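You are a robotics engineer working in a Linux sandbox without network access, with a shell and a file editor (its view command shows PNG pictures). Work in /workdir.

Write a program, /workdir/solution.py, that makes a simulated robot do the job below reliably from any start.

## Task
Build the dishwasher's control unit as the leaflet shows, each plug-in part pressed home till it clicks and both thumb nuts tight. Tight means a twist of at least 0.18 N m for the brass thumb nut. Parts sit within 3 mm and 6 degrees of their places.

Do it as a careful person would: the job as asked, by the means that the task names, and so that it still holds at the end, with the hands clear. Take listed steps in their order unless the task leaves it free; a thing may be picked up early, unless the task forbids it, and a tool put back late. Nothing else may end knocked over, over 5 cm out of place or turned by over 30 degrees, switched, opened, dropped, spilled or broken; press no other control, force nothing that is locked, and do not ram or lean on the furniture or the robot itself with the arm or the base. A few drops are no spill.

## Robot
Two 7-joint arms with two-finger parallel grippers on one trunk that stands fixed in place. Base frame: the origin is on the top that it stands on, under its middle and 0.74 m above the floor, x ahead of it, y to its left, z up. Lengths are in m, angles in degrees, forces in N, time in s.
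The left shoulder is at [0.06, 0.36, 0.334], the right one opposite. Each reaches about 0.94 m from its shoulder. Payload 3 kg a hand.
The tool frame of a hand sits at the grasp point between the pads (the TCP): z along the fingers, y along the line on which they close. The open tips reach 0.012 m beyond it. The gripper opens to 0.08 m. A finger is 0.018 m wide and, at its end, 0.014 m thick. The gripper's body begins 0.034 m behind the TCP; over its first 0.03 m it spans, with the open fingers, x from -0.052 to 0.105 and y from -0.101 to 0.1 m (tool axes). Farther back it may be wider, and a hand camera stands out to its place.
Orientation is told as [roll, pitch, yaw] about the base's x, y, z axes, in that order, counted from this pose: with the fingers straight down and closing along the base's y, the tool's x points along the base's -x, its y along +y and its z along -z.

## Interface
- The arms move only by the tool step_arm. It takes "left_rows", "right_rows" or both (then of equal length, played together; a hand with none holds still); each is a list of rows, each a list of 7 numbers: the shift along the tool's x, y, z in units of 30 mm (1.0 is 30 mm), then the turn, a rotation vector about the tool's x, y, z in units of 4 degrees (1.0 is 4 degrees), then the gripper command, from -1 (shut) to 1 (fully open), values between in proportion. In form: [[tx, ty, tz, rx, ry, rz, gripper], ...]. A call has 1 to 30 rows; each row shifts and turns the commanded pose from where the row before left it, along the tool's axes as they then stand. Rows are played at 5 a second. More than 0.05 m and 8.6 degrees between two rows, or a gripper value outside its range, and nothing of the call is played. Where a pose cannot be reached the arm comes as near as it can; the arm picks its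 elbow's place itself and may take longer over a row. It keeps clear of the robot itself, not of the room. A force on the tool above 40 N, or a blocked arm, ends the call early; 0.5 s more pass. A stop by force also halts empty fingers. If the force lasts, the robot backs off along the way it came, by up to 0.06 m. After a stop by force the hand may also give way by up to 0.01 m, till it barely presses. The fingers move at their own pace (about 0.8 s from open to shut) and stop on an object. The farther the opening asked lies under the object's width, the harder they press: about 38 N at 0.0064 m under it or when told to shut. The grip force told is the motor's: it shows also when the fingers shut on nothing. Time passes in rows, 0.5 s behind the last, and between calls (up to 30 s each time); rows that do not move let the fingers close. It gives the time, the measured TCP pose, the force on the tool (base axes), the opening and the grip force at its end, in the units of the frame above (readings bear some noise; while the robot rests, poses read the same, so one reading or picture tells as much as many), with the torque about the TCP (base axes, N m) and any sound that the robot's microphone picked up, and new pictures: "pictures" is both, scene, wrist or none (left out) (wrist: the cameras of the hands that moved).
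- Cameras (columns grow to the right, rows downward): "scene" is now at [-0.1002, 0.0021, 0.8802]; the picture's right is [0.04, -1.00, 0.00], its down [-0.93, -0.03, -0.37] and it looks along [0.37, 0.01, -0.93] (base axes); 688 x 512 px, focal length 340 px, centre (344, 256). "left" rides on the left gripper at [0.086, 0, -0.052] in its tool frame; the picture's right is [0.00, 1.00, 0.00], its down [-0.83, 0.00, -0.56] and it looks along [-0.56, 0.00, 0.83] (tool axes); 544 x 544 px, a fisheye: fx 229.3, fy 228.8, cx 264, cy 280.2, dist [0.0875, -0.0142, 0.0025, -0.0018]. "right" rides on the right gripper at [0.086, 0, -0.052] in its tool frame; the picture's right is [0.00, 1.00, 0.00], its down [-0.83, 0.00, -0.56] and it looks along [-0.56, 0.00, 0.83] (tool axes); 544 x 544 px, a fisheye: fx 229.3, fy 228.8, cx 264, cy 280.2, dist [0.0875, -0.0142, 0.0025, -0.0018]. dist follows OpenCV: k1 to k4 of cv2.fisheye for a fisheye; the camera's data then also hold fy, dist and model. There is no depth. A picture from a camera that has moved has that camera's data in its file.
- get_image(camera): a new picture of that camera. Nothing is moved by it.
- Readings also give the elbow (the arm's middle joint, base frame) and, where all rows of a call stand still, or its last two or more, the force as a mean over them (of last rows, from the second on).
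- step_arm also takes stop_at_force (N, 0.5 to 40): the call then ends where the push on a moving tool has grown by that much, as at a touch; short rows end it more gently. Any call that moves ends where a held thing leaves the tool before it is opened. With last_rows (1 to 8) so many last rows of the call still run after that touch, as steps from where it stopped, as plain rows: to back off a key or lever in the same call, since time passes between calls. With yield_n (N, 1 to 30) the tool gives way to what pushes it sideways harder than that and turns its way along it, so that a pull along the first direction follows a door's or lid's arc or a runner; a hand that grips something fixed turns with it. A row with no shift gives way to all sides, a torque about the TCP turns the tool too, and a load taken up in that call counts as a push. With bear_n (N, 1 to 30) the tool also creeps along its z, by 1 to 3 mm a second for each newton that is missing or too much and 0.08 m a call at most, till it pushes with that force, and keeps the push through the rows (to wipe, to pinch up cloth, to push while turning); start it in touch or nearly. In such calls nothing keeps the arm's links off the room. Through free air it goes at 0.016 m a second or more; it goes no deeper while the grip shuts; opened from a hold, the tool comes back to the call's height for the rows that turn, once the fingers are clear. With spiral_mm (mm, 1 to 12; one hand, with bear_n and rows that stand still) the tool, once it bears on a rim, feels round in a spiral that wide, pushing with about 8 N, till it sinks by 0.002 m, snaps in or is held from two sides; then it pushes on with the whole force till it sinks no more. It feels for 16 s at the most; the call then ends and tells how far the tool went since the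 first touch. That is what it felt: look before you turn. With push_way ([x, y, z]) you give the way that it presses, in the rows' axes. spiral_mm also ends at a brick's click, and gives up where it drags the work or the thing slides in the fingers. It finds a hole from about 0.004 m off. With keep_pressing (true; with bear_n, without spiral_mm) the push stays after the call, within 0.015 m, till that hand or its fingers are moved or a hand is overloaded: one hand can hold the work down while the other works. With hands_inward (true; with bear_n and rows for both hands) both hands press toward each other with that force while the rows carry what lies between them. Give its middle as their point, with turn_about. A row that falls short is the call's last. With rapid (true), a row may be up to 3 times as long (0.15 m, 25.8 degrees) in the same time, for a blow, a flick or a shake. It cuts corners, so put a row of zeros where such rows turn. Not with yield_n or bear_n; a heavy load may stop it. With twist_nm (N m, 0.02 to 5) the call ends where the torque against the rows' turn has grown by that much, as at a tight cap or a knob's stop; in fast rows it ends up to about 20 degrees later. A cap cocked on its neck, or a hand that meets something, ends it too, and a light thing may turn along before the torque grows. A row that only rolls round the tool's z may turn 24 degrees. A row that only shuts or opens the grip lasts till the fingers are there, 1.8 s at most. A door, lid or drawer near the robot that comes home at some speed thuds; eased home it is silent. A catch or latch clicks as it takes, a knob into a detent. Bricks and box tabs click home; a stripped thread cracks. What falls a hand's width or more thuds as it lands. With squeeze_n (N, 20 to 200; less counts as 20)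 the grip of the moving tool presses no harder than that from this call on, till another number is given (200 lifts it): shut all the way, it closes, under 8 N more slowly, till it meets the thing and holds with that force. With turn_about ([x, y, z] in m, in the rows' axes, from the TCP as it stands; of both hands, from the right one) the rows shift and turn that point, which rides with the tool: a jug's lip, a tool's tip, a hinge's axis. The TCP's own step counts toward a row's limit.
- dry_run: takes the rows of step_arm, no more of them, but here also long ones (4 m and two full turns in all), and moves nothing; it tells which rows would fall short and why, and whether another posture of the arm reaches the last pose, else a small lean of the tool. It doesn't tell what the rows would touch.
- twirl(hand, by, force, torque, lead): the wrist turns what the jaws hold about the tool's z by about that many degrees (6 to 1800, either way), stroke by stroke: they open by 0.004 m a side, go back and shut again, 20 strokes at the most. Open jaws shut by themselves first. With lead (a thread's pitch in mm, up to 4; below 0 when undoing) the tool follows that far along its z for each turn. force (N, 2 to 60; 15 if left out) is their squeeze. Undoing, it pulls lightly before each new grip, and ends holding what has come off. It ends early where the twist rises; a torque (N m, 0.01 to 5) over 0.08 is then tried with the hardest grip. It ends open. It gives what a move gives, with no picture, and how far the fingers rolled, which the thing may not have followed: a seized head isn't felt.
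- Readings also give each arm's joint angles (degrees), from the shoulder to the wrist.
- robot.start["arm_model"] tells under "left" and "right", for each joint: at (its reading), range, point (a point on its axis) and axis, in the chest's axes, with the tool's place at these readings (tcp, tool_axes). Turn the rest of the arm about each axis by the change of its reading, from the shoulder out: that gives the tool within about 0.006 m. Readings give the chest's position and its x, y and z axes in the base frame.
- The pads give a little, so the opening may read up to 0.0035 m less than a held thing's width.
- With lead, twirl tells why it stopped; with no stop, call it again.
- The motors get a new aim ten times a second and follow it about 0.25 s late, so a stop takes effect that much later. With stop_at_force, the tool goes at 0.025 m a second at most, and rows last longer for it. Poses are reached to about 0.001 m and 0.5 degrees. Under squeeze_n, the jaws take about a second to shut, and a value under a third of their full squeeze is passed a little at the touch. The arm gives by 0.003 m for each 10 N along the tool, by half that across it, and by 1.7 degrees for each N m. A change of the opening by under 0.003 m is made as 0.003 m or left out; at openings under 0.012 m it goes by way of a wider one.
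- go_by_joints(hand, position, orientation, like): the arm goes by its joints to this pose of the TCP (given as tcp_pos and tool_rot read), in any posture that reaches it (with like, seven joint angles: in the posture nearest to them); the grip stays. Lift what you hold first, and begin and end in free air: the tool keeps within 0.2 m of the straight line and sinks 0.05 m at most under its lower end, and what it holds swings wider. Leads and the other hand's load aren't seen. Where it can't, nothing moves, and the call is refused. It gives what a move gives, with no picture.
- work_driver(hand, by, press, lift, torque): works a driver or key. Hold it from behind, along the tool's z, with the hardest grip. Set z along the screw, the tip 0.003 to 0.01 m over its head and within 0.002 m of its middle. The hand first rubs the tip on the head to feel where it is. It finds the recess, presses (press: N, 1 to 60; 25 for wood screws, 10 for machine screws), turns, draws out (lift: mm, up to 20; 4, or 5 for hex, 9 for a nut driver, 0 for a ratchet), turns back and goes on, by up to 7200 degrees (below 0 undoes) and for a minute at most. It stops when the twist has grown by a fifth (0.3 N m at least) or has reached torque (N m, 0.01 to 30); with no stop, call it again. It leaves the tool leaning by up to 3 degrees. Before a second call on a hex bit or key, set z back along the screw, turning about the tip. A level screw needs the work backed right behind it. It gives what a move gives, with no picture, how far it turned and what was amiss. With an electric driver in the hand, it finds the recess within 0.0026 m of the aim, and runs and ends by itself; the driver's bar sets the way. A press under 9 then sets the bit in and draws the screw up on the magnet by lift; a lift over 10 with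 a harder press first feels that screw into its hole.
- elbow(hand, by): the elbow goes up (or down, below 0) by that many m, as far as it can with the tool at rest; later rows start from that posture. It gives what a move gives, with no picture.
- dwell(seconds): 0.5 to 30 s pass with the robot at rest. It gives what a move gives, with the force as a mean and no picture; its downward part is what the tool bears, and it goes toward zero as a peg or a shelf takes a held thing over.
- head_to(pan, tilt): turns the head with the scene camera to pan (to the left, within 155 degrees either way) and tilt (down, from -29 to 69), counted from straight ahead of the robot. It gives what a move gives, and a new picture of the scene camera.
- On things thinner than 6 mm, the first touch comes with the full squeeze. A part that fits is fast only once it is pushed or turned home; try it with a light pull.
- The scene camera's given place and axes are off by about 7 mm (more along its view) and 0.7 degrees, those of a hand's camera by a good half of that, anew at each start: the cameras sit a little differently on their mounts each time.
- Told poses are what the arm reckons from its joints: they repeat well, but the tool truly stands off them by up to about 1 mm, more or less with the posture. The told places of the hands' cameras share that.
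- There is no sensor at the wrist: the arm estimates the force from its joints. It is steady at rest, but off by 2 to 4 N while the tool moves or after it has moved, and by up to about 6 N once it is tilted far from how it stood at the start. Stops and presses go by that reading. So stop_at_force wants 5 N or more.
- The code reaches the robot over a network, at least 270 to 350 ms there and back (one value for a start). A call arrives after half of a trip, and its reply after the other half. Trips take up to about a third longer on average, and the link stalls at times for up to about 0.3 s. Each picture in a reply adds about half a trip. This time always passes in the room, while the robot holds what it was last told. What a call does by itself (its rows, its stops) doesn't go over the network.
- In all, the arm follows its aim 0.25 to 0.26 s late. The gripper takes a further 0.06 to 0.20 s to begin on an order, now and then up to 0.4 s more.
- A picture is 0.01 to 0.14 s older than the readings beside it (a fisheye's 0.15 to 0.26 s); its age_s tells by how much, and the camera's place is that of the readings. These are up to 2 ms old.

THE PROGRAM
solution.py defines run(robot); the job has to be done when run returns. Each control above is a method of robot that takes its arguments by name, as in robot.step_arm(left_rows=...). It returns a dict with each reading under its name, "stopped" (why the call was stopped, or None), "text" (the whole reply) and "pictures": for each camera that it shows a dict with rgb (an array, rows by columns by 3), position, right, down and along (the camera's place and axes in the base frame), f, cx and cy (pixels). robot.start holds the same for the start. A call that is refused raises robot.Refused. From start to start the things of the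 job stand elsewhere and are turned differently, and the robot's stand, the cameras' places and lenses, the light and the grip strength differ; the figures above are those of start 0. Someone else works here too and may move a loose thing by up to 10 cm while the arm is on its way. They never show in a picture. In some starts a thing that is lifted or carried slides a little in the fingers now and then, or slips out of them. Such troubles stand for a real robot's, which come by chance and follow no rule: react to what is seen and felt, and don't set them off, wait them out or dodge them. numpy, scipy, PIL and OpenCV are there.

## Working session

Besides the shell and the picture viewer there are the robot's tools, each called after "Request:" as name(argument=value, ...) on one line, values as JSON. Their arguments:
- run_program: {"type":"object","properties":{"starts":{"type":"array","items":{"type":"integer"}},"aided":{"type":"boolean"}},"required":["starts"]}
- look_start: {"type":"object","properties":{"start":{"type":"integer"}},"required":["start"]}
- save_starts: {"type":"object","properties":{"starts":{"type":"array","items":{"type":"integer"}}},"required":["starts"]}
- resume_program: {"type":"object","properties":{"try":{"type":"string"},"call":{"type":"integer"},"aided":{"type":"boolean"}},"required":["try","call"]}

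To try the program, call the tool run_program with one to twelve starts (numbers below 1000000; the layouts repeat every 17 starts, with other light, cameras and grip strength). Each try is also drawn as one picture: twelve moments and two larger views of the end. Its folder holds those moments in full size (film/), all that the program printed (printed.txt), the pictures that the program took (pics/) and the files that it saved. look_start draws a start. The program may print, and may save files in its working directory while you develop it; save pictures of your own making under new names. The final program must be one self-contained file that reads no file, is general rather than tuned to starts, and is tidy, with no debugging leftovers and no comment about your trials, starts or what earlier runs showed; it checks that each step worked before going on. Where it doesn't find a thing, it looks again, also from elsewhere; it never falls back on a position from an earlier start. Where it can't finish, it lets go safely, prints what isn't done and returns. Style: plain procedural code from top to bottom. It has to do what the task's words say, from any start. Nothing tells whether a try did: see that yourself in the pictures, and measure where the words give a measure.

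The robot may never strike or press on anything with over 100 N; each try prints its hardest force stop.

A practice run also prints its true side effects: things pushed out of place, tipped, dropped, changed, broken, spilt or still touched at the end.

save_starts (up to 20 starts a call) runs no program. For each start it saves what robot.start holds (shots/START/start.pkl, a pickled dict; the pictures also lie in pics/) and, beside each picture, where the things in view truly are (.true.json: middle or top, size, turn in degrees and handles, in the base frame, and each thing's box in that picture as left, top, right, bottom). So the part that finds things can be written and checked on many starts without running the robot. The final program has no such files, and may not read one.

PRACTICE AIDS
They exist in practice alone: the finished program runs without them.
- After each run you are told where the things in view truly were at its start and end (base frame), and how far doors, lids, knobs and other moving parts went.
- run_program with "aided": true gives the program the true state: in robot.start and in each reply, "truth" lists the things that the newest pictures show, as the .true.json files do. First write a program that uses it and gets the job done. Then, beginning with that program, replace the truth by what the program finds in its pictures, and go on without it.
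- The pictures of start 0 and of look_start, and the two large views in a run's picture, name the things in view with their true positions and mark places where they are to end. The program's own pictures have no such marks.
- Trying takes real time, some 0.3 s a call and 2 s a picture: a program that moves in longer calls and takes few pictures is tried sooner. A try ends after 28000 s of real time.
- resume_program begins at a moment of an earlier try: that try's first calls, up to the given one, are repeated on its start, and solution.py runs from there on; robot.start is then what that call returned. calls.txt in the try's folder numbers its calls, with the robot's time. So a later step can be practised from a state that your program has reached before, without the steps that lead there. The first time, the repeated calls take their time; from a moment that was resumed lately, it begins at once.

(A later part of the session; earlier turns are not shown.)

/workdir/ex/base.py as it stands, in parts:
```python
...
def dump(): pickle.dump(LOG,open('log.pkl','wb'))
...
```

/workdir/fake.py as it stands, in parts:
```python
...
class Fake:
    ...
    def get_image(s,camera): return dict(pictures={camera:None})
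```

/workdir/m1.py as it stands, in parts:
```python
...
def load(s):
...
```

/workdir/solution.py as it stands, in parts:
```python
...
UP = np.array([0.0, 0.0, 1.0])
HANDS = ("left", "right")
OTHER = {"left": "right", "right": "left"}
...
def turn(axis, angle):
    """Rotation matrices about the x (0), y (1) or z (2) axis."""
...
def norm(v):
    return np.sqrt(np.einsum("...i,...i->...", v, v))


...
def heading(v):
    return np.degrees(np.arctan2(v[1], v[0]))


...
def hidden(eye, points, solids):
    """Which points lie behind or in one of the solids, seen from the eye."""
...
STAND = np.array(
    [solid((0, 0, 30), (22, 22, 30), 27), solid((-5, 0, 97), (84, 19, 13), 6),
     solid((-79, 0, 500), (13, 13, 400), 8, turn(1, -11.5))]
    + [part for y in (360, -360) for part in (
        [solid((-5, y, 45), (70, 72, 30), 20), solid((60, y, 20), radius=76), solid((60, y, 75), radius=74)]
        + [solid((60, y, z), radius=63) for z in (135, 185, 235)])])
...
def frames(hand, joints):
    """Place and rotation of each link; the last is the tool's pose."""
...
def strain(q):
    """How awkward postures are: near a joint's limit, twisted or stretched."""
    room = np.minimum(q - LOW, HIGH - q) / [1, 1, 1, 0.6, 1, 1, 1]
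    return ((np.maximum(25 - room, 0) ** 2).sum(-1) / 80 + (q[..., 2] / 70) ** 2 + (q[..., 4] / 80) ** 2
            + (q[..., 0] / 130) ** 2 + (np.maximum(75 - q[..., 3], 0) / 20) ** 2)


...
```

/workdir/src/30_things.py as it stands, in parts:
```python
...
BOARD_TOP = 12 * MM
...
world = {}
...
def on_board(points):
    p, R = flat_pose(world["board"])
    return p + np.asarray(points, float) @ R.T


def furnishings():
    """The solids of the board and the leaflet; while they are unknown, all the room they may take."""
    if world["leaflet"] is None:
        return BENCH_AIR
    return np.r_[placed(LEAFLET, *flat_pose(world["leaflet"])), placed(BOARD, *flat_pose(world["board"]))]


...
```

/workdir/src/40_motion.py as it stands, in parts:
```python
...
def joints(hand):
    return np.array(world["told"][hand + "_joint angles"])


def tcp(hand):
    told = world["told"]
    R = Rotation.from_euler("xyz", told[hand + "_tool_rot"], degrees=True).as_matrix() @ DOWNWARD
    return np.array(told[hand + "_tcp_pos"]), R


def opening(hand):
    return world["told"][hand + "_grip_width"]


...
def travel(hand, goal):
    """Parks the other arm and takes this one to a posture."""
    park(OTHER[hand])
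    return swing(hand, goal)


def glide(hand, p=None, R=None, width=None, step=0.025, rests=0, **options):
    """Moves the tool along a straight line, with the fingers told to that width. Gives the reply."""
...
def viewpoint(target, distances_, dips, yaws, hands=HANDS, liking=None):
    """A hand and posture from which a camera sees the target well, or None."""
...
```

```bash
cd /workdir && cat src/30_things.py src/40_motion.py ex/survey0.py fake.py
```

```text
# ---------------------------------------------------------------- the things of the job

# size: the body in mm, with z along the way it is plugged in; mark: what tells its top;
# seats: where it goes on the board, in mm.
KINDS = {
    "buzzer": dict(size=(22, 22, 20), round=True, mark="disc", seats=[(36, 52)]),
    "capacitor": dict(size=(28, 28, 44), round=True, mark="lid", seats=[(-18, 52)]),
    "program module": dict(size=(16, 42, 32), round=False, mark="print", seats=[(88, 50)]),
    "small relay": dict(size=(20, 28, 26), round=False, mark="print", seats=[(-76, 0), (-28, 0), (20, 0)]),
    "heater relay": dict(size=(28, 32, 30), round=False, mark="print", seats=[(78, 0)]),
    "yellow fuse": dict(size=(13, 28, 24), round=False, mark="print", seats=[(-36, -50)]),
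    "red fuse": dict(size=(13, 28, 24), round=False, mark="print", seats=[(-80, -50)]),
    "blue jumper": dict(size=(15, 23, 22), round=False, mark="loop", seats=[(74, -50)]),
    "white jumper": dict(size=(15, 23, 22), round=False, mark="loop", seats=[(26, -50)]),
    "spacer": dict(size=(17.5, 17.5, 52), round=True, mark=None, seats=[(-127, 0), (127, 0)]),
    "guard": dict(size=(50, 12, 21), round=False, mark=None, seats=[(0, 0)]),
    "thumb nut": dict(size=(25.5, 25.5, 13), round=True, mark=None, seats=[(-127, 0), (127, 0)]),
}
BOARD_TOP = 12 * MM
RIM_TOP = 20 * MM
STUD_TOP = 84 * MM
PLATE = np.array([280, 80, 3]) * MM
BOARD = np.array([
    solid((0, 0, 5), (142, 85, 5), 1), solid((0, 0, 10), (115, 80, 9.5)),
    solid((-84, 52, 31), (24, 10, 20), 1.5), solid((-84, 52, 28), (16, 21, 16), 1),
    solid((-127, 0, 42), (0.01, 0.01, 39), 4.5), solid((127, 0, 42), (0.01, 0.01, 39), 4.5)])
LEAFLET_SLOPE = 55.0
LEAFLET_SIZE = np.array([322, 420, 2]) * MM
LEAFLET = np.array([
    solid((92, 0, 132), (161, 210, 2), 9, turn(1, -LEAFLET_SLOPE)), solid((140, 0, 60), (50, 200, 60), 9),
    solid((100, 0, 0), (96, 210, 4), 3)])
BENCH_AIR = np.array([solid((500, 0, 130), (340, 700, 140))])

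world = {}


def size_of(kind):
    return np.array(KINDS[kind]["size"]) * MM


def shape_of(kind, margin=1.0):
    """A thing's solids about the middle of its body; the guard's body is its handle."""
    half = np.array(KINDS[kind]["size"]) / 2
    shape = [solid((0, 0, 0), half, margin)]
    if KINDS[kind]["mark"] == "loop":
        shape.append(solid((0, 0, half[2] + 4), (1.5, 8, 4), margin))
    if kind == "guard":
        shape.append(solid((0, 0, -half[2] - PLATE[2] / MM / 2), PLATE / MM / 2, margin))
    return np.array(shape)


def flat_pose(spot):
    """The pose of something that stands on the table at (x, y, yaw)."""
    return np.array([spot[0], spot[1], 0.0]), turn(2, spot[2])


def on_board(points):
    p, R = flat_pose(world["board"])
    return p + np.asarray(points, float) @ R.T


def furnishings():
    """The solids of the board and the leaflet; while they are unknown, all the room they may take."""
    if world["leaflet"] is None:
        return BENCH_AIR
    return np.r_[placed(LEAFLET, *flat_pose(world["leaflet"])), placed(BOARD, *flat_pose(world["board"]))]


def part_solids(skip=None):
    shapes = [placed(shape_of(part["kind"], part["margin"]), part["p"], part["R"]) for part in world["parts"]
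              if part is not skip and part["state"] in ("loose", "fitted")]
    return np.concatenate(shapes + [np.zeros((0, 16))])


# ---------------------------------------------------------------- moving

PARKED = np.array([-55.0, -15, 0, 125, 0, 70, -55])


def command(control, **arguments):
    """Calls one of the robot's controls and keeps its readings."""
    reply = getattr(world["robot"], control)(**arguments)
    world["told"].update({name: value for name, value in reply.items() if name != "pictures"})
    return reply


def joints(hand):
    return np.array(world["told"][hand + "_joint angles"])


def tcp(hand):
    told = world["told"]
    R = Rotation.from_euler("xyz", told[hand + "_tool_rot"], degrees=True).as_matrix() @ DOWNWARD
    return np.array(told[hand + "_tcp_pos"]), R


def opening(hand):
    return world["told"][hand + "_grip_width"]


def hand_solids(width, load=None):
    """The hand in the tool frame, with the part that it holds as (kind, p, R)."""
    shape = np.r_[PALM, fingers(width)]
    return shape if load is None else np.r_[shape, placed(shape_of(load[0]), load[1], load[2])]


def whole_arm(hand, q):
    return np.r_[arm_solids(hand, q), placed(hand_solids(FULL_OPENING), *frames(hand, q)[6])]


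def surroundings(hand, skip=None, other=None):
    """All that this arm must keep clear of, with the other arm parked unless its joints are given."""
    arm = whole_arm(OTHER[hand], PARKED if other is None else other)
    arm[:, 15] += 0.008
    shoulder = solid(SHOULDER[hand] / MM, radius=105)
    return np.r_[TABLE, STAND, arm, [shoulder], furnishings(), part_solids(skip)]


def stance(hand, p, R, fixed, near=None):
    """The best posture for a tool pose and its cost, or None; with near, the one next to that."""
    q = postures(hand, p, R)
    cost = strain(q) if near is None else norm(q - near) / 10
    best = np.argsort(cost)[:24 if near is None else 3]
    if not len(best):
        return None
    q, gap = q[best], clearance(arm_solids(hand, q[best], 2), fixed)
    cost = cost[best] + np.maximum(0.03 - gap, 0) * 80 + 1000 * (gap < 0.004)
    return (q[cost.argmin()], cost.min()) if cost.min() < 1000 else None


def swing_is_free(hand, qa, qb, shape, fixed):
    """Whether the arm can go straight from one posture to another by its joints."""
    q = np.linspace(qa, qb, 4 + int(abs(qb - qa).max() / 2.5))
    p, R = frames(hand, q)[6]
    line = np.linspace(p[0], p[-1], len(q))
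    if norm(p - line).max() > 0.17 or p[:, 2].min() < min(p[0, 2], p[-1, 2]) - 0.035:
        return False
    gap = clearance(np.concatenate([arm_solids(hand, q, 2), placed(shape, p, R)], 1), fixed)
    wanted = np.minimum(gap[0] + 0.1 * norm(p - p[0]), gap[-1] + 0.1 * norm(p - p[-1])) - 0.002
    return bool((gap >= np.minimum(wanted, 0.018)).all())


def waypoints(hand, start, goal, shape, fixed):
    """Postures by way of which the arm may get from start to goal."""
    stops = []
    for q in (start, goal):
        p, R = frames(hand, q)[6]
        for shift in (0.05 * UP, 0.14 * UP, -0.1 * R[:, 2], 0.3 * UP):
            found = stance(hand, p + shift, R, fixed, q)
            stops += [found[0]] if found else []
        easy = np.array([np.clip(q[0], -40, 60), -10, 0, 115, 0, 75, np.clip(q[6], -180, 90)])
        stops += [easy, (q + easy) / 2, (q + easy) / 2 + [0, -10, 0, -20, 0, 0, 0], q + [0, 0, 0, -25, 0, 0, 0]]
    middle = (start + goal) / 2
    stops += [middle, middle + [0, -15, 0, -10, 0, 0, 0], middle + [0, -30, 0, -20, 0, 0, 0]]
    stops += [[q1, -10, 0, 115, 0, 75, middle[6]] for q1 in (-30, 10, 45)]
    stops = np.clip(stops, LOW + 5, HIGH - 5)
    movers = np.concatenate([arm_solids(hand, stops, 2), placed(shape, *frames(hand, stops)[6])], 1)
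    return list(stops[clearance(movers, fixed) > 0.015])


def route(hand, goal, shape, fixed, barred):
    """The quickest chain of free swings to the goal, or None."""
    start = joints(hand)

    def is_open(qa, qb):
        tried = any(abs(qa - a).max() < 4 and abs(qb - b).max() < 4 for a, b in barred)
        return not tried and swing_is_free(hand, qa, qb, shape, fixed)

    if is_open(start, goal):
        return [goal]
    nodes = [start, goal] + waypoints(hand, start, goal, shape, fixed)
    reached, queue = set(), [(0.0, 0.0, [0])]
    while queue:
        _, spent, chain = heapq.heappop(queue)
        last = chain[-1]
        if last in reached or (last and not is_open(nodes[chain[-2]], nodes[last])):
            continue
        if last == 1:
            return [nodes[i] for i in chain[1:]]
        reached.add(last)
        for i in set(range(len(nodes))) - reached:
            total = spent + 50 + abs(nodes[i] - nodes[last]).max()
            heapq.heappush(queue, (total + abs(nodes[i] - goal).max() + 50 * (i != 1), total, chain + [i]))
    return None


def swing(hand, goal):
    """Takes the arm to a posture through free air. Tells whether it got there."""
    barred = []
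    for _ in range(5):
        fixed = surroundings(hand, other=joints(OTHER[hand]))
        chain = route(hand, goal, hand_solids(opening(hand), world["load"][hand]), fixed, barred)
        if chain is None:
            return False
        for q in chain:
            p, R = frames(hand, q)[6]
            angles = Rotation.from_matrix(R @ DOWNWARD).as_euler("xyz", degrees=True)
            before = joints(hand)
            try:
                reply = command("go_by_joints", hand=hand, position=p.tolist(), orientation=angles.tolist(),
                                like=q.tolist())
            except world["robot"].Refused:
                barred.append((before, q))
                break
            world["aim"][hand] = (p, R)
            if norm(tcp(hand)[0] - p) > 0.004:
                world["aim"][hand] = tcp(hand)
                barred.append((joints(hand), q))
                break
            if reply["stopped"] and world["load"][hand] is not None:
                return False
        else:
            return True
    return False


def park(hand):
    return abs(joints(hand) - PARKED).max() < 12 or swing(hand, PARKED)


def travel(hand, goal):
    """Parks the other arm and takes this one to a posture."""
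    park(OTHER[hand])
    return swing(hand, goal)


def glide(hand, p=None, R=None, width=None, step=0.025, rests=0, **options):
    """Moves the tool along a straight line, with the fingers told to that width. Gives the reply."""
    p0, R0 = world["aim"][hand]
    p, R = p0 if p is None else p, R0 if R is None else R
    if width is not None:
        world["grip"][hand] = float(np.clip(2 * width / FULL_OPENING - 1, -1, 1))
    twist = spin_of(R0.T @ R)
    n = int(np.clip(np.ceil(max(norm(p - p0) / step, norm(twist) / 6)), 1, 30 - rests))
    rows = [[*((R0 @ spin(twist * i / n)).T @ (p - p0) / n / 0.03), *(twist / n / 4), world["grip"][hand]]
            for i in range(n)] + [[0] * 6 + [world["grip"][hand]]] * rests
    reply = command("step_arm", **{hand + "_rows": np.array(rows, float).tolist()}, **options)
    arrived = not reply["stopped"] and "bear_n" not in options and norm(tcp(hand)[0] - p) < 0.003
    world["aim"][hand] = (p, R) if arrived else tcp(hand)
    return reply


def viewpoint(target, distances_, dips, yaws, hands=HANDS, liking=None):
    """A hand and posture from which a camera sees the target well, or None."""
    options = []
    for hand in hands:
        fixed = surroundings(hand)
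        views = lattice(distances_, dips, yaws)
        R = tool(views[:, 2], views[:, 1] - CAMERA_DIP)
        eyes = target - views[:, :1] * apply(turn(2, views[:, 2]) @ turn(1, views[:, 1]), [1, 0, 0])
        p = eyes - R @ CAMERA_AT
        shape = hand_solids(FULL_OPENING, world["load"][hand])
        free = clearance(placed(shape, p, R), fixed) > 0.015
        cost = (views[:, 0] - distances_[0]) * 30 + abs(views[:, 1] - dips[0]) / 12
        cost = cost + (0 if liking is None else liking(eyes)) + (hand != world["active"])
        bound = np.inf
        for i in np.flatnonzero(free)[np.argsort(cost[free])]:
            if cost[i] > bound:
                break
            found = stance(hand, p[i], R[i], fixed)
            if found and not hidden(eyes[i], target[None] + 0.012 * UP, np.r_[STAND, furnishings()[:2]])[0]:
                total = cost[i] + found[1] / 2 + abs(found[0] - joints(hand)).max() / 90
                options.append((total, len(options), hand, found[0]))
                bound = min(bound, total - 0.5)
    return [option[2:] for option in sorted(options)]


import pickle
def run(robot):
    world.update(robot=robot,told=dict(robot.start),parts=[],board=None,leaflet=None,load={h:None for h in HANDS},grip={h:1.0 for h in HANDS},active='left')
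    world['aim']={h:tcp(h) for h in HANDS}
    LOG=[]
    def snap(h,tag):
        r=robot.get_image(camera=h)
        LOG.append(dict(tag=tag,hand=h,pic=r['pictures'][h],S={k:v for k,v in world['told'].items() if k not in('text','truth','arm_model','pictures')},truth=r.get('truth')))
    for h in HANDS:
        p,R=tcp(h);glide(h,np.r_[p[:2],max(p[2],0.33)])
    for h in HANDS:
        s=1 if h=='left' else -1
        world['active']=h
        for x,y,yaw,dip in ((0.52,0.42,0,80),(0.56,0.14,0,75),(0.36,0.02,-90,85),(0.3,0.25,-45,88),(0.13,0.08,-110,85),(-0.03,0.16,-170,65),(0.27,0.47,60,85)):
            v=viewpoint(np.array([x,s*y,0]),(0.40,0.43,0.46),(dip,dip-10),s*(yaw+np.array([0,-15,15,-30,30])),(h,))
            ok=v and travel(*v[0])
            if not ok: print('fail',h,x,y,len(v))
            else: snap(h,'survey')
    pickle.dump(LOG,open('log.pkl','wb'))
    print(world['told']['time_s'])
"kinematic stand-in for the robot, to catch bugs offline"
import pickle,numpy as np
class Fake:
    class Refused(Exception): pass
    def __init__(s,g,n):
        s.g=g;s.start=pickle.load(open(f'/workdir/shots/{n}/start.pkl','rb'));s.t={k:v for k,v in s.start.items() if k!='pictures'};s.n=0
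    def put(s,h,q):
        g=s.g;p,R=g['frames'](h,q)[6];s.t[h+'_joint angles']=list(q);s.t[h+'_tcp_pos']=list(p);s.t[h+'_tool_rot']=list(g['Rotation'].from_matrix(R@g['DOWNWARD']).as_euler('xyz',degrees=True));s.n+=1
        return dict(s.t,pictures={})
    def go_by_joints(s,hand,position,orientation,like):
        s.t['time_s']+=1.5+abs(np.array(like)-s.t[hand+'_joint angles']).max()/42;return s.put(hand,np.array(like))
    def step_arm(s,left_rows=None,right_rows=None,**k):
        g=s.g;h='left' if left_rows else 'right';q=np.array(s.t[h+'_joint angles']);p,R=g['frames'](h,q)[6]
        for r in left_rows or right_rows:
            p=p+R@r[:3]*.03;R=R@g['spin'](np.array(r[3:6])*4);Q=g['postures'](h,p,R);s.t[h+'_grip_width']=(r[6]+1)*.04;s.t['time_s']+=.2
            if len(Q): q=Q[g['norm'](Q-q).argmin()]
        return s.put(h,q)
    def get_image(s,camera): return dict(pictures={camera:None})
```

```bash
cd /workdir && cat vis.py dev_draw.py; cat ba.py m1.py
```

```text
import numpy as np, cv2, pickle
from PIL import Image
def proj(p,X):
    X=np.asarray(X,float)-p['position']
    x,y,z=X@p['right'],X@p['down'],X@p['along']
    r=np.hypot(x,y)+1e-12;t=np.arctan2(r,z);k=p['dist'];t2=t*t
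    d=t*(1+t2*(k[0]+t2*(k[1]+t2*(k[2]+t2*k[3]))))/r
    return np.stack([p['cx']+p['f']*x*d,p['cy']+p['fy']*y*d],-1)
def plane(p,o,u,v,W,H,s):
    a,b=np.meshgrid((np.arange(W)-W/2)*s,(np.arange(H)-H/2)*s)
    X=np.array(o)+a[...,None]*np.array(u)+b[...,None]*np.array(v)
    m=proj(p,X).astype(np.float32)
    return cv2.remap(p['rgb'],m[...,0],m[...,1],cv2.INTER_CUBIC)
def gain(im,q=99.5,g=0.8):
    return (np.clip(im/np.percentile(im,q),0,1)**g*255).astype(np.uint8)
def save(im,n='v/a.png'): Image.fromarray(im).save(n)
def pin(p,c,size=0.07,N=300,up=(0,0,1)):
    c=np.array(c,float);d=c-p['position'];d/=np.linalg.norm(d)
    u=np.cross(d,up);
    if np.linalg.norm(u)<0.1: u=-p['right']
    u/=np.linalg.norm(u);v=np.cross(d,u)
    return plane(p,c,u,v,N,N,size/N)
def grid(ims,n):
    ims=list(ims)
    while len(ims)%n: ims.append(np.zeros_like(ims[0]))
    return np.vstack([np.hstack(ims[i:i+n]) for i in range(0,len(ims),n)])
def label(im,t):
    im=np.ascontiguousarray(im);cv2.putText(im,str(t),(3,14),cv2.FONT_HERSHEY_SIMPLEX,0.45,(255,255,0),1);return im
def ticks(im,s,step=5,big=10,x0=0,y0=0):
    "s mm per px; grid labels in mm about the centre (x right, y up)"
    im=np.ascontiguousarray(im);H,Wd=im.shape[:2];ov=im.copy()
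    for k in range(-1000,1001,step):
        x=int(round(Wd/2+(k-x0)/s));y=int(round(H/2-(k-y0)/s))
        if k%big==0:
            cv2.line(ov,(x,0),(x,H),(255,255,0),1);cv2.line(ov,(0,y),(Wd,y),(255,255,0),1)
            cv2.putText(im,str(k),(x+1,10),0,0.35,(255,0,0),1);cv2.putText(im,str(k),(0,y-1),0,0.35,(255,0,0),1)
    return cv2.addWeighted(im,0.8,ov,0.2,0)
from vis import *
def pj(p,X):
    if 'dist' in p: return proj(p,X)
    X=np.asarray(X)-p['position'];return np.stack([p['cx']+p['f']*(X@p['right'])/(X@p['along']),p['cy']+p['f']*(X@p['down'])/(X@p['along'])],-1)
def draw(im,p,solids,s=1,col=(255,255,0)):
    for b in solids:
        c,h,R,r=b[:3],b[3:6],b[6:15].reshape(3,3),b[15]
        if (c-p['position'])@p['along']<0.02: continue
        if h.max()==0:
            d=c-p['position'];d/=np.linalg.norm(d);u=np.cross(d,[0.1,0.2,1]);u/=np.linalg.norm(u);v=np.cross(d,u);t=np.linspace(0,6.283,30)[:,None]
            Ls=[c+r*(np.cos(t)*u+np.sin(t)*v)]
        else:
            Ls=[]
            for a in range(3):
                for i in(-1,1):
                    for j in(-1,1):
                        X=np.zeros((9,3));X[:,a]=np.linspace(-1,1,9);X[:,(a+1)%3]=i;X[:,(a+2)%3]=j;Ls.append(c+(X*(h+r))@R.T)
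        for X in Ls:
            if ((X-p['position'])@p['along']).min()<0.005: continue
            cv2.polylines(im,[(((pj(p,X)+.5)*s-.5)*16).astype(np.int32)],False,col,1,cv2.LINE_AA,4)
    return im
def big(p,s=2): return np.ascontiguousarray(gain(cv2.resize(p['rgb'],None,fx=s,fy=s,interpolation=cv2.INTER_CUBIC)))
from vis import *
from scipy.optimize import least_squares
from scipy.spatial.transform import Rotation as Rot
np.set_printoptions(precision=2,suppress=True,linewidth=200)
def fix(p,c):
    A=np.stack([p['right'],p['down'],p['along']],1);U,_,V=np.linalg.svd(A);A=U@V
    q=dict(p);q['position']=p['position']+A@c[:3]/1e3;B=A@Rot.from_rotvec(np.radians(c[3:6])).as_matrix()
    q['right'],q['down'],q['along']=B.T
    return q
def axes(b):
    a=np.radians(b[2]);return np.array([b[0],b[1],0]),np.array([[np.cos(a),np.sin(a),0],[-np.sin(a),np.cos(a),0],[0,0,1]])
def W(b,P):
    o,A=axes(b);return o+np.asarray(P)@A/1e3
vias=[(850,168),(831,200),(1168,168),(1077,291),(1061,367),(457,326),(578,329),(637,345),(303,356),(564,395),(687,383),(877,379),(541,452),(490,472),(293,484),(766,475),(1078,513),(1031,534),(798,618),(990,649),(689,669),(843,716),(804,745),(466,756),(1028,776),(1000,795),(999,820),(1015,850),(1287,686),(1300,752),(403,650)]
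cont=[(671,208),(711,208),(671,261),(711,261),(950,212),(984,212),(950,254),(984,254),(1214,185),(1251,185),(1216,299),(1253,299),(373,464),(418,464),(373,542),(418,542),(619,463),(665,463),(620,540),(665,540),(865,461),(910,461),(866,538),(911,538),(1153,454),(1215,454),(1154,541),(1217,541),(361,720),(390,720),(361,799),(390,799),(587,718),(616,718),(587,795),(616,795),(903,725),(937,725),(904,788),(938,788),(1150,723),(1184,723),(1151,785),(1185,785)]
P0=np.array([((x-790)/5,(507-y)/5,5) for x,y in vias+cont],float)
def blob(p,b,P,rad):
    o,A=axes(b);N=61
    im=plane(p,W(b,P),A[0],A[1],N,N,0.0002).astype(np.float32)[...,0]
    d=cv2.GaussianBlur(im,(0,0),4.5)-cv2.GaussianBlur(im,(0,0),8)
    r=int(rad*5);s=d[30-r:31+r,30-r:31+r];i,j=np.unravel_index(s.argmax(),s.shape)
    if min(i,j)==0 or max(i,j)==2*r or s[i,j]<3: return None
    di=(s[i-1,j]-s[i+1,j])/(2*(s[i-1,j]+s[i+1,j]-2*s[i,j]));dj=(s[i,j-1]-s[i,j+1])/(2*(s[i,j-1]+s[i,j+1]-2*s[i,j]))
    return proj(p,W(b,P+[(j+dj-r-.5)/5,(i+di-r-.5)/5,0]))
def solve(L,b,P,free=True):
    cal={'left':np.zeros(6),'right':np.zeros(6)};b=np.array(b,float);P=P.copy()
    for it,rad in enumerate((5,4,2.5,1.5,1.2,1.2)):
        obs=[]
        for l in L:
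            p=fix(l['pic'],cal[l['hand']]);o=[(k,blob(p,b,P[k],rad)) for k in range(len(P) if it>1 else len(vias))]
            o=[x for x in o if x[1] is not None];obs.append((np.array([k for k,_ in o],int),np.array([u for _,u in o]).reshape(-1,2)))
        fr=free and it>1
        def un(x): return {'left':x[:6],'right':x[6:12]},b+x[12:15]*[1e-3,1e-3,1],(P+x[15:].reshape(-1,3) if fr else P+[0,0,x[15]])
        def res(x):
            c,bb,PP=un(x)
            return np.concatenate([(proj(fix(l['pic'],c[l['hand']]),W(bb,PP[k]))-u).ravel() for l,(k,u) in zip(L,obs)]+[x[15:]*0.05])
        x=least_squares(res,np.r_[cal['left'],cal['right'],np.zeros(3+(P.size if fr else 1))],loss='cauchy',f_scale=1.5 if it<2 else 0.4,max_nfev=25)
        cal,b,P=un(x.x);print(it,np.median(abs(x.fun)),len(x.fun),cal,b*[1e3,1e3,1])
    return cal,b,P,obs
if __name__=='__main__':
  for s,b in ((0,[0.304,0.108,-93]),(8,[0.308,-0.044,-88])):
    L=[l for l in pickle.load(open(f'runs/005_start{s}/log.pkl','rb')) if l['tag'] in('board','low','far')]
    cal,b,P,obs=solve(L,b,P0)
    pickle.dump((cal,b,P),open(f'ba{s}.pkl','wb'))
    for l,(k,u) in zip(L,obs):
        e=proj(fix(l['pic'],cal[l['hand']]),W(b,P[k]))-u;print(l['hand'][0],len(k),np.median(e,0),end='; ')
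    print();print('via z',np.median(P[:len(vias),2]),'cont z',np.median(P[len(vias):,2]))
    print(P[len(vias):].reshape(-1,4,3).mean(1).tolist().__repr__()[:0],P[len(vias):].reshape(-1,4,3).mean(1).T)
from ba import *
def load(s):
    cal,b,P=pickle.load(open(f'ba{s}.pkl','rb'))
    L=pickle.load(open(f'runs/005_start{s}/log.pkl','rb'))
    C=np.array([(-18,52),(36,52),(88,50),(-76,0),(-28,0),(20,0),(78,0),(-80,-50),(-36,-50),(26,-50),(74,-50)],float)
    M=W(b,P[len(vias):].reshape(-1,4,3).mean(1))
    bb=least_squares(lambda x:(W(x,np.c_[C,np.zeros(11)])-M)[:,:2].ravel()*1e3,b).x
    o,A=axes(bb);PP=(W(b,P)-o)@A.T*1e3
    for l in L:l['p']=fix(l['pic'],cal[l['hand']])
    return L,bb,PP
```

View /workdir/start0/pics/000_scene.png

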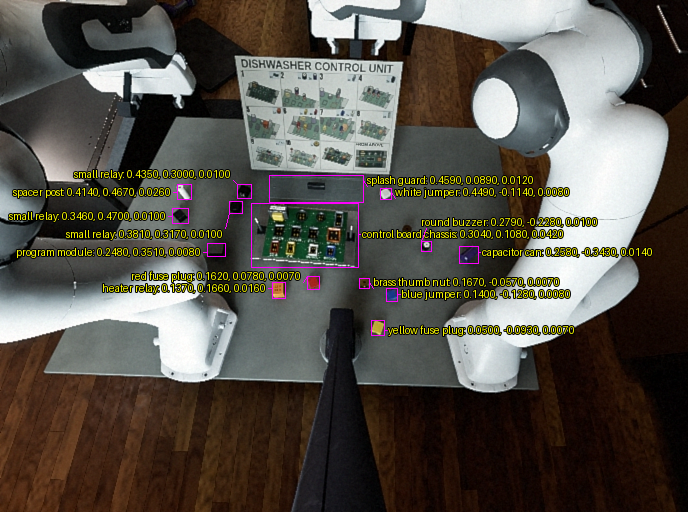

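```bash
cd /workdir && ls shots/0 shots/0/pics runs runs/005_start0; python3 -c "
import json
print(open('shots/0/pics/000_left.true.json').read()[:1500])"
```

```text
runs:
002_start16
003_start0
004_start0
005_start0
005_start8

runs/005_start0:
calls.txt
film
film.png
log.pkl
pics
printed.txt
solution.py

shots/0:
pics
start.pkl

shots/0/pics:
000_left.json
000_left.png
000_left.true.json
000_right.json
000_right.png
000_right.true.json
000_scene.json
000_scene.png
000_scene.true.json
{"time_s": 0.0, "things": [{"name": "control board chassis", "centre": [0.304, 0.108, 0.042], "size": [0.284, 0.17, 0.084], "yaw": -93.0, "tilt": 0, "foot_top_z": [0.0, 0.084], "box": [-12, 29, 179, 199]}, {"name": "spacer post", "centre": [0.233, 0.462, 0.026], "size": [0.018, 0.017, 0.052], "yaw": -50.0, "tilt": 0, "foot_top_z": [0.0, 0.052], "box": [286, 13, 313, 44]}, {"name": "spacer post", "centre": [0.414, 0.467, 0.026], "size": [0.018, 0.017, 0.052], "yaw": 55.0, "tilt": 0, "foot_top_z": [0.0, 0.052], "box": [290, 155, 309, 172]}, {"name": "splash guard", "centre": [0.459, 0.089, 0.012], "size": [0.28, 0.08, 0.024], "yaw": -90.0, "tilt": 0, "foot_top_z": [0.0, 0.024], "box": [24, 170, 155, 236]}, {"name": "small relay", "centre": [0.346, 0.47, 0.01], "size": [0.02, 0.028, 0.027], "yaw": -43.0, "tilt": 90, "foot_top_z": [0.0, 0.02], "box": [286, 98, 318, 128]}, {"name": "small relay", "centre": [0.435, 0.3, 0.01], "size": [0.02, 0.028, 0.027], "yaw": -18.0, "tilt": 90, "foot_top_z": [0.0, 0.02], "box": [171, 166, 196, 192]}, {"name": "small relay", "centre": [0.381, 0.317, 0.01], "size": [0.02, 0.028, 0.027], "yaw": -95.0, "tilt": 90, "foot_top_z": [0.0, 0.02], "box": [177, 130, 204, 154]}, {"name": "heater relay", "centre": [0.137, 0.166, 0.016], "size": [0.028, 0.032, 0.031], "yaw":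 -84.0, "tilt": 0, "foot_top_z": [0.0, 0.031]}, {"name": "red fuse plug", "centre": [0.162, 0.078, 0.007], "size": [0.013, 0.028, 0.025], "yaw": 114.0, "tilt": 90, "foot_top_z": [0.0, 0.01
```

```bash
cd /workdir && python3 - <<'E'
s=open('src/40_motion.py').read()
s=s.replace("""            if found and not hidden(eyes[i], target[None] + 0.012 * UP, np.r_[STAND, furnishings()[:2]])[0]:""","""            if found and not hidden(eyes[i], target[None] + 0.012 * UP, screens())[0]:""")
open('src/40_motion.py','w').write(s)
s=open('src/30_things.py').read()
s=s.replace('''def part_solids(''','''def screens():
    """The large fixed things that may hide something from a camera."""
    return STAND if world["leaflet"] is None else np.r_[STAND, furnishings()[:2]]


def part_solids(''')
open('src/30_things.py','w').write(s)
E
cat > build.sh <<'E'
#!/bin/bash
# ./build.sh [extra files]  -> solution.py
cd /workdir; cat src/*.py "$@" > solution.py; python3 -m py_compile solution.py
E
chmod +x build.sh
cat > ex/collect.py <<'E'
import pickle
NAMES={'round buzzer':'buzzer','capacitor can':'capacitor','program module':'program module','small relay':'small relay','heater relay':'heater relay','yellow fuse plug':'yellow fuse','red fuse plug':'red fuse','blue jumper':'blue jumper','white jumper':'white jumper','spacer post':'spacer','splash guard':'guard','brass thumb nut':'thumb nut'}
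SURVEY=((0.52,0.42,0,80),(0.56,0.14,0,75),(0.36,0.02,-90,85),(0.3,0.25,-45,88),(0.13,0.08,-110,85),(-0.02,0.14,-140,68),(0.27,0.47,60,85))
def run(robot):
    world.update(robot=robot,told=dict(robot.start),parts=[],board=None,leaflet=None,load={h:None for h in HANDS},grip={h:1.0 for h in HANDS},active='left')
    world['aim']={h:tcp(h) for h in HANDS}
    LOG=[];T=[]
    def take(t):
        for x in (t['things'] if isinstance(t,dict) else t or []):
            if not any(y['name']==x['name'] and norm(np.subtract(x['centre'],y['centre']))<0.01 for y in T): T.append(x)
    def snap(h,tag):
        r=robot.get_image(camera=h);take(r.get('truth'))
        LOG.append(dict(tag=tag,hand=h,pic=r['pictures'][h],q={k:joints(k) for k in HANDS},t=world['told']['time_s'],w=opening(h)))
    take(robot.start.get('truth'))
    try:
        for h in HANDS:
            p,R=tcp(h);glide(h,np.r_[p[:2],max(p[2],0.33)])
        for h in HANDS:
            s=1 if h=='left' else -1
            world['active']=h
            for x,y,yaw,dip in SURVEY:
                v=viewpoint(np.array([x,s*y,0]),(0.40,0.43,0.46),(dip,dip-10),s*(yaw+np.array([0,-15,15,-30,30])),(h,))
                if v and travel(*v[0]): snap(h,'survey')
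                else: print('fail',h,x,y,len(v))
        for x in T:
            c=np.array(x['centre'])
            if 'board' in x['name']: world['board']=np.r_[c[:2],x['yaw']]
            elif 'leaflet' in x['name']:
                yaw=(x['yaw']+90-heading(c)+90)%180-90+heading(c)
                world['leaflet']=np.r_[(c-turn(2,yaw)@[0.095,0,0])[:2],yaw]
            elif x['name'] in NAMES:
                k=NAMES[x['name']]
                world['parts'].append(dict(kind=k,p=c,R=turn(2,x['yaw'])@turn(1,x['tilt']),margin=4,state='loose',x=x))
        b=on_board([0,0,BOARD_TOP])
        for h in ('right','left'):
            s=1 if h=='left' else -1
            world['active']=h
            for d,dip,yaw in ((0.26,85,-45),(0.19,62,-130),(0.19,62,-45),(0.19,62,40),(0.2,88,0)):
                v=viewpoint(b,(d,d+0.03,d+0.06),(dip,dip+10 if dip<80 else dip-10),s*(yaw+np.array([0,-15,15,-30,30])),(h,))
                if v and travel(*v[0]): snap(h,'board')
                else: print('fail',h,d,yaw,len(v))
        for n,part in sorted(enumerate(world['parts']),key=lambda e:-e[1]['p'][1]):
            x=part['x'];c=part['p']
            if x['tilt']>45: V=[((0.16,0.2,0.25),(45,55,35,65),x['yaw']+e+np.array([0,-20,20,-40,40])) for e in (0,180)]
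            else: V=[((0.16,0.2,0.25,0.3),(60,75,45),np.arange(0,360,30))]
            for a in V:
                v=viewpoint(c,*a)
                if v and travel(*v[0]): snap(v[0][0],'part %d'%n);world['active']=v[0][0]
                else: print('fail',part['kind'],len(v))
    finally:
        pickle.dump(dict(log=LOG,truth=T,parts=world['parts'],board=world['board'],leaflet=world['leaflet']),open('log.pkl','wb'))
    print(world['told']['time_s'],len(world['parts']))
E
./build.sh ex/collect.py && cat > t1.py <<'E'
import sys,json,glob,time
exec(open('solution.py').read())
from fake import Fake
for n in map(int,sys.argv[1:]):
    f=Fake(globals(),n);f.start['truth']=sum([json.load(open(p))['things'] for p in glob.glob(f'shots/{n}/pics/*.true.json')],[])
    t=time.time();print('start',n,sorted({x['name'] for x in f.start['truth']}-set(NAMES)));
    try: run(f)
    except Exception as e: print('ERR',repr(e))
    print(f.n,time.time()-t,world['leaflet'])
E
python3 t1.py 0 8 16 7; rm -f log.pkl
```

```text
start 0 ['control board chassis']
fail left -0.02 0.14 0
fail right -0.02 0.14 0
fail right 0.26 -45 0
fail right 0.19 -130 0
fail right 0.19 -45 0
fail right 0.19 40 0
fail right 0.2 0 0
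fail left 0.26 -45 0
fail left 0.19 -130 0
fail left 0.19 -45 0
fail left 0.19 40 0
fail left 0.2 0 0
fail small relay 0
fail small relay 0
fail spacer 0
fail spacer 0
fail program module 0
fail program module 0
fail small relay 0
fail small relay 0
fail small relay 0
fail small relay 0
fail heater relay 4
fail guard 0
fail red fuse 0
fail red fuse 4
fail thumb nut 2
fail yellow fuse 0
fail yellow fuse 18
fail white jumper 0
fail white jumper 0
fail blue jumper 9
fail blue jumper 0
fail buzzer 0
fail capacitor 0
fail capacitor 0
41.601969174723976 15
18 0.506711483001709 None
start 8 ['control board chassis']
fail left -0.02 0.14 0
fail right -0.02 0.14 0
fail right 0.26 -45 0
fail right 0.19 -130 0
fail right 0.19 -45 0
fail right 0.19 40 0
fail right 0.2 0 0
fail left 0.26 -45 0
fail left 0.19 -130 0
fail left 0.19 -45 0
fail left 0.19 40 0
fail left 0.2 0 0
fail small relay 0
fail small relay 0
fail small relay 0
fail small relay 0
fail small relay 0
fail small relay 0
fail spacer 0
fail program module 0
fail program module 0
fail heater relay 0
fail spacer 5
fail guard 0
fail blue jumper 0
fail blue jumper 4
fail capacitor 0
fail capacitor 1
fail red fuse 0
fail red fuse 0
fail thumb nut 0
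fail white jumper 0
fail white jumper 0
fail buzzer 0
fail yellow fuse 0
fail yellow fuse 0
40.31691408323105 15
17 0.37967562675476074 None
start 16 ['control board chassis']
fail left -0.02 0.14 0
fail right -0.02 0.14 0
fail right 0.26 -45 0
fail right 0.19 -130 0
fail right 0.19 -45 0
fail right 0.19 40 0
fail right 0.2 0 0
fail left 0.26 -45 0
fail left 0.19 -130 0
fail left 0.19 -45 0
fail left 0.19 40 0
fail left 0.2 0 0
fail spacer 63
fail small relay 1
fail small relay 0
fail program module 0
fail program module 0
fail small relay 17
fail small relay 35
fail small relay 7
fail small relay 1
fail heater relay 4
fail guard 0
fail spacer 9
fail blue jumper 0
fail blue jumper 0
fail yellow fuse 0
fail yellow fuse 0
fail thumb nut 0
fail white jumper 0
fail white jumper 0
fail capacitor 0
fail capacitor 0
fail red fuse 0
fail red fuse 0
fail buzzer 0
40.22167598799295 15
17 0.8523416519165039 None
start 7 ['control board chassis']
fail left -0.02 0.14 0
fail right -0.02 0.14 0
fail right 0.26 -45 0
fail right 0.19 -130 0
fail right 0.19 -45 0
fail right 0.19 40 0
fail right 0.2 0 0
fail left 0.26 -45 0
fail left 0.19 -130 0
fail left 0.19 -45 0
fail left 0.19 40 0
fail left 0.2 0 0
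fail small relay 0
fail small relay 0
fail spacer 0
fail program module 0
fail program module 0
fail spacer 0
fail small relay 0
fail small relay 0
fail heater relay 0
fail small relay 0
fail small relay 0
fail guard 0
fail red fuse 0
fail red fuse 0
fail buzzer 0
fail capacitor 0
fail capacitor 0
fail white jumper 0
fail white jumper 0
fail blue jumper 0
fail blue jumper 0
fail yellow fuse 0
fail yellow fuse 0
fail thumb nut 0
38.069295035611994 15
16 0.24123668670654297 None
```

```bash
cd /workdir && ls ex src && grep -il leaflet shots/*/pics/*.true.json | wc -l; python3 - <<'E'
import json,glob,pickle
for n in range(17):
    T=sum([json.load(open(p))['things'] for p in glob.glob(f'shots/{n}/pics/*.true.json')],[])
    d={x['name']:x for x in T}
    print(n,[(k,x['centre'],x['yaw'],x['size']) for k,x in d.items() if 'guard' in k or 'eaflet' in k or 'sheet' in k])
print({x['name'] for n in range(17) for p in glob.glob(f'shots/{n}/pics/*.true.json') for x in json.load(open(p))['things']})
L=pickle.load(open('runs/005_start0/log.pkl','rb'));print(L[0].keys())
E
```

```text
ex:
base.py
collect.py
e1.py
e2.py
e3.py
kin.py
survey0.py

src:
10_geometry.py
20_robot.py
30_things.py
40_motion.py
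6
0 [('splash guard', [0.459, 0.089, 0.012], -90.0, [0.28, 0.08, 0.024])]
1 [('splash guard', [0.46, -0.026, 0.012], -91.0, [0.28, 0.08, 0.024])]
2 [('splash guard', [0.449, -0.013, 0.012], -96.0, [0.28, 0.08, 0.024])]
3 [('splash guard', [0.45, -0.067, 0.012], -84.0, [0.28, 0.08, 0.024])]
4 [('splash guard', [0.452, 0.056, 0.012], -90.0, [0.28, 0.08, 0.024])]
5 [('splash guard', [0.465, 0.08, 0.012], -89.0, [0.28, 0.08, 0.024])]
6 [('splash guard', [0.465, 0.0, 0.012], -91.0, [0.28, 0.08, 0.024])]
7 [('splash guard', [0.448, -0.027, 0.012], -92.0, [0.28, 0.08, 0.024])]
8 [('splash guard', [0.465, -0.02, 0.012], -89.0, [0.28, 0.08, 0.024])]
9 [('splash guard', [0.456, 0.007, 0.012], -93.0, [0.28, 0.08, 0.024]), ('control unit leaflet', [0.614, 0.08, 0.133], -90.0, [0.42, 0.193, 0.265])]
10 [('splash guard', [0.456, -0.018, 0.012], -90.0, [0.28, 0.08, 0.024]), ('control unit leaflet', [0.614, -0.02, 0.133], -90.0, [0.42, 0.193, 0.265])]
11 [('splash guard', [0.465, -0.02, 0.012], -89.0, [0.28, 0.08, 0.024])]
12 [('splash guard', [0.458, -0.024, 0.012], -92.0, [0.28, 0.08, 0.024])]
13 [('splash guard', [0.465, -0.02, 0.012], -89.0, [0.28, 0.08, 0.024])]
14 [('splash guard', [0.456, -0.099, 0.012], -88.0, [0.28, 0.08, 0.024])]
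15 [('splash guard', [0.465, -0.02, 0.012], -89.0, [0.28, 0.08, 0.024])]
16 [('splash guard', [0.343, 0.032, 0.012], -44.0, [0.28, 0.08, 0.024])]
{'red fuse plug', 'round buzzer', 'yellow fuse plug', 'heater relay', 'program module', 'control board chassis', 'capacitor can', 'small relay', 'brass thumb nut', 'control unit leaflet', 'white jumper', 'splash guard', 'spacer post', 'blue jumper'}
dict_keys(['tag', 'hand', 'pic', 'S', 'truth'])
```

```bash
cd /workdir && python3 - <<'E'
s=open('ex/collect.py').read()
s=s.replace("""        b=on_board(""","""        if world['leaflet'] is None:
            g=[x for x in T if 'guard' in x['name']][0];print('no leaflet')
            world['leaflet']=np.r_[(g['centre']+turn(2,g['yaw']+90)@[0.055,0,0])[:2],g['yaw']+90]
        b=on_board(""")
open('ex/collect.py','w').write(s)
E
./build.sh ex/collect.py; cat > t2.py <<'E'
exec(open('solution.py').read())
from fake import Fake
f=Fake(globals(),0)
world.update(robot=f,told=dict(f.start),parts=[],board=None,leaflet=None,load={h:None for h in HANDS},grip={h:1.0 for h in HANDS},active='left')
np.set_printoptions(precision=2,suppress=True,linewidth=200)
for tx,ty in ((-0.02,0.14),(-0.02,0.18),(0.0,0.16)):
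  for dip in (50,60,70,80,90):
    out=[]
    for yaw in range(-180,180,30):
        v=viewpoint(np.array([tx,ty,0]),(0.36,0.42,0.48),(dip,),[yaw],('left',))
        out.append('%4.1f'%strain(v[0][1]) if v else '   -')
    print(tx,ty,dip,*out)
E
python3 t2.py; python3 t1.py 0 16 7; rm -f log.pkl
```

```text
-0.02 0.14 50  0.6    -    -    -    -  2.4  1.7  3.1    -    -  0.9  0.2
-0.02 0.14 60  0.8    -    -    -    -  3.2  3.7    -    -    -    -  1.4
-0.02 0.14 70  0.6  0.6  0.6  0.6  6.0  2.3  2.2    -    -    -    -  0.5
-0.02 0.14 80  4.0  0.6  0.5  0.5  1.1  0.5  3.1  2.6  6.3  4.9  2.5  0.9
-0.02 0.14 90  1.2    -    -    -    -  0.4  0.4  6.4    -    -  5.5  6.1
-0.02 0.18 50  1.3    -    -    -    -  3.4  2.7  2.6    -    -  0.5  0.2
-0.02 0.18 60    -    -    -    -    -  1.3  2.1  7.2  5.6    -    -  3.9
-0.02 0.18 70    -    -    -    -    -  1.2  1.0  8.3    -    -  1.1  1.6
-0.02 0.18 80  0.6  3.1  0.6  1.5  2.7  0.5  1.7  7.3    - 10.7  4.2  1.7
-0.02 0.18 90  2.1  0.8    -    -    -  0.4    -    -    -    -    -  1.1
0.0 0.16 50  0.6    -    -    -    -  4.5  2.7  2.9    -    -  0.5  0.2
0.0 0.16 60  1.3    -    -    -    -  1.4  1.9    -    -    -    -  2.1
0.0 0.16 70  1.2    -    -    -    -  0.9  4.3    -    -  0.8  5.1  1.0
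0.0 0.16 80  0.6  2.8  1.3  1.1  1.7  0.5  0.7  3.9    -  8.4  4.1  1.7
0.0 0.16 90  2.5    -    -  0.7    -  1.1  0.4    -    -    -    -  1.4
start 0 ['control board chassis']
fail left -0.02 0.14 0
fail right -0.02 0.14 0
no leaflet
218.9303758701152 15
81 2.233717441558838 [0.514 0.089 0.   ]
start 16 ['control board chassis']
fail left -0.02 0.14 0
fail right -0.02 0.14 0
no leaflet
fail spacer 56
fail small relay 40
fail small relay 7
fail spacer 16
184.46568615091954 15
70 2.242280960083008 [ 0.38120621  0.07156369 46.        ]
start 7 ['control board chassis']
fail left -0.02 0.14 0
fail right -0.02 0.14 0
no leaflet
192.6385409611275 15
69 1.6578521728515625 [ 0.5029665  -0.02891947 -2.        ]
```

```bash
cd /workdir && sed -i 's/(-0.02,0.14,-140,68)/(-0.02,0.14,-110,80)/' ex/collect.py && ./build.sh ex/collect.py; cat > t2.py <<'E'
import sys,json,glob,time
exec(open('solution.py').read())
from fake import Fake
np.set_printoptions(precision=2,suppress=True,linewidth=200)
_s=swing
def swing(h,g):
    a=joints(h);r=_s(h,g)
    if not r: print('  swing',h,a.round(),g.round(),frames(h,a)[6][0],frames(h,g)[6][0],joints(OTHER[h]).round())
    return r
n=16
f=Fake(globals(),n);f.start['truth']=sum([json.load(open(p))['things'] for p in glob.glob(f'shots/{n}/pics/*.true.json')],[])
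run(f)
print([(p['kind'],p['p']) for p in world['parts']])
E
python3 t2.py; rm -f log.pkl
```

```text
no leaflet
  swing right [-55. -15.   0. 125.   0.  70. -55.] [ -8. -74. 100. 116.  83.  76.  58.] [ 0.33 -0.75  0.4 ] [-0.08  0.2   0.11] [-55. -15.   0. 125.   0.  70. -55.]
fail spacer 56
  swing right [  80.   21.   12.  134.   41.   24. -110.] [  38.   52.   63.  115.  -54.   63. -152.] [0.03 0.16 0.08] [-0.    0.19  0.09] [-55. -15.   0. 125.   0.  70. -55.]
fail small relay 40
  swing right [  80.   21.   12.  134.   41.   24. -110.] [  3. -72. 101. 126.  60.  68.  88.] [0.03 0.16 0.08] [-0.04  0.12  0.11] [-55. -15.   0. 125.   0.  70. -55.]
fail small relay 7
  swing right [  45.   15.    8.  143.  -12.   18. -146.] [ 41. -11.  85. 164.   1.  18.  94.] [0.34 0.03 0.09] [-0.11 -0.05  0.1 ] [-55. -15.   0. 125.   0.  70. -55.]
fail spacer 16
198.09234067159096 15
[('spacer', array([-0.09, -0.04,  0.03])), ('spacer', array([-0.08,  0.2 ,  0.03])), ('guard', array([0.34, 0.03, 0.01])), ('small relay', array([0.02, 0.1 , 0.01])), ('small relay', array([0.  , 0.17, 0.01])), ('small relay', array([0.18, 0.19, 0.01])), ('heater relay', array([0.07, 0.05, 0.02])), ('red fuse', array([ 0.31, -0.32,  0.01])), ('yellow fuse', array([ 0.57, -0.1 ,  0.01])), ('white jumper', array([ 0.14, -0.23,  0.01])), ('blue jumper', array([ 0.47, -0.1 ,  0.01])), ('program module', array([0.07, 0.18, 0.01])), ('capacitor', array([ 0.49, -0.28,  0.01])), ('buzzer', array([ 0.48, -0.44,  0.01])), ('thumb nut', array([ 0.43, -0.2 ,  0.01]))]
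```

```bash
cd /workdir && python3 - <<'E'
s=open('ex/collect.py').read()
s=s.replace("""                if v and travel(*v[0]): snap(v[0][0],'part %d'%n);world['active']=v[0][0]
""","""                o=next((o for o in v[:6] if travel(*o)),None)
                if o: snap(o[0],'part %d'%n);world['active']=o[0]
""")
open('ex/collect.py','w').write(s)
E
./build.sh ex/collect.py; python3 t1.py 16 1 2 7 13; rm -f log.pkl
```

```text
start 16 ['control board chassis']
no leaflet
fail spacer 56
fail small relay 40
fail small relay 7
fail spacer 16
213.0547498561917 15
80 3.5727012157440186 [ 0.38120621  0.07156369 46.        ]
start 1 ['control board chassis']
no leaflet
fail red fuse 0
179.1292328202843 15
71 1.4464049339294434 [ 0.51499162 -0.02695988 -1.        ]
start 2 ['control board chassis']
no leaflet
fail small relay 8
195.04281310066116 15
73 2.3465957641601562 [ 0.5036987  -0.01874907 -6.        ]
start 7 ['control board chassis']
no leaflet
206.26519548179888 15
75 1.775303840637207 [ 0.5029665  -0.02891947 -2.        ]
start 13 ['control board chassis']
no leaflet
fail small relay 2
201.94576533855115 15
74 2.173645257949829 [ 0.51999162 -0.01904012  1.        ]
```

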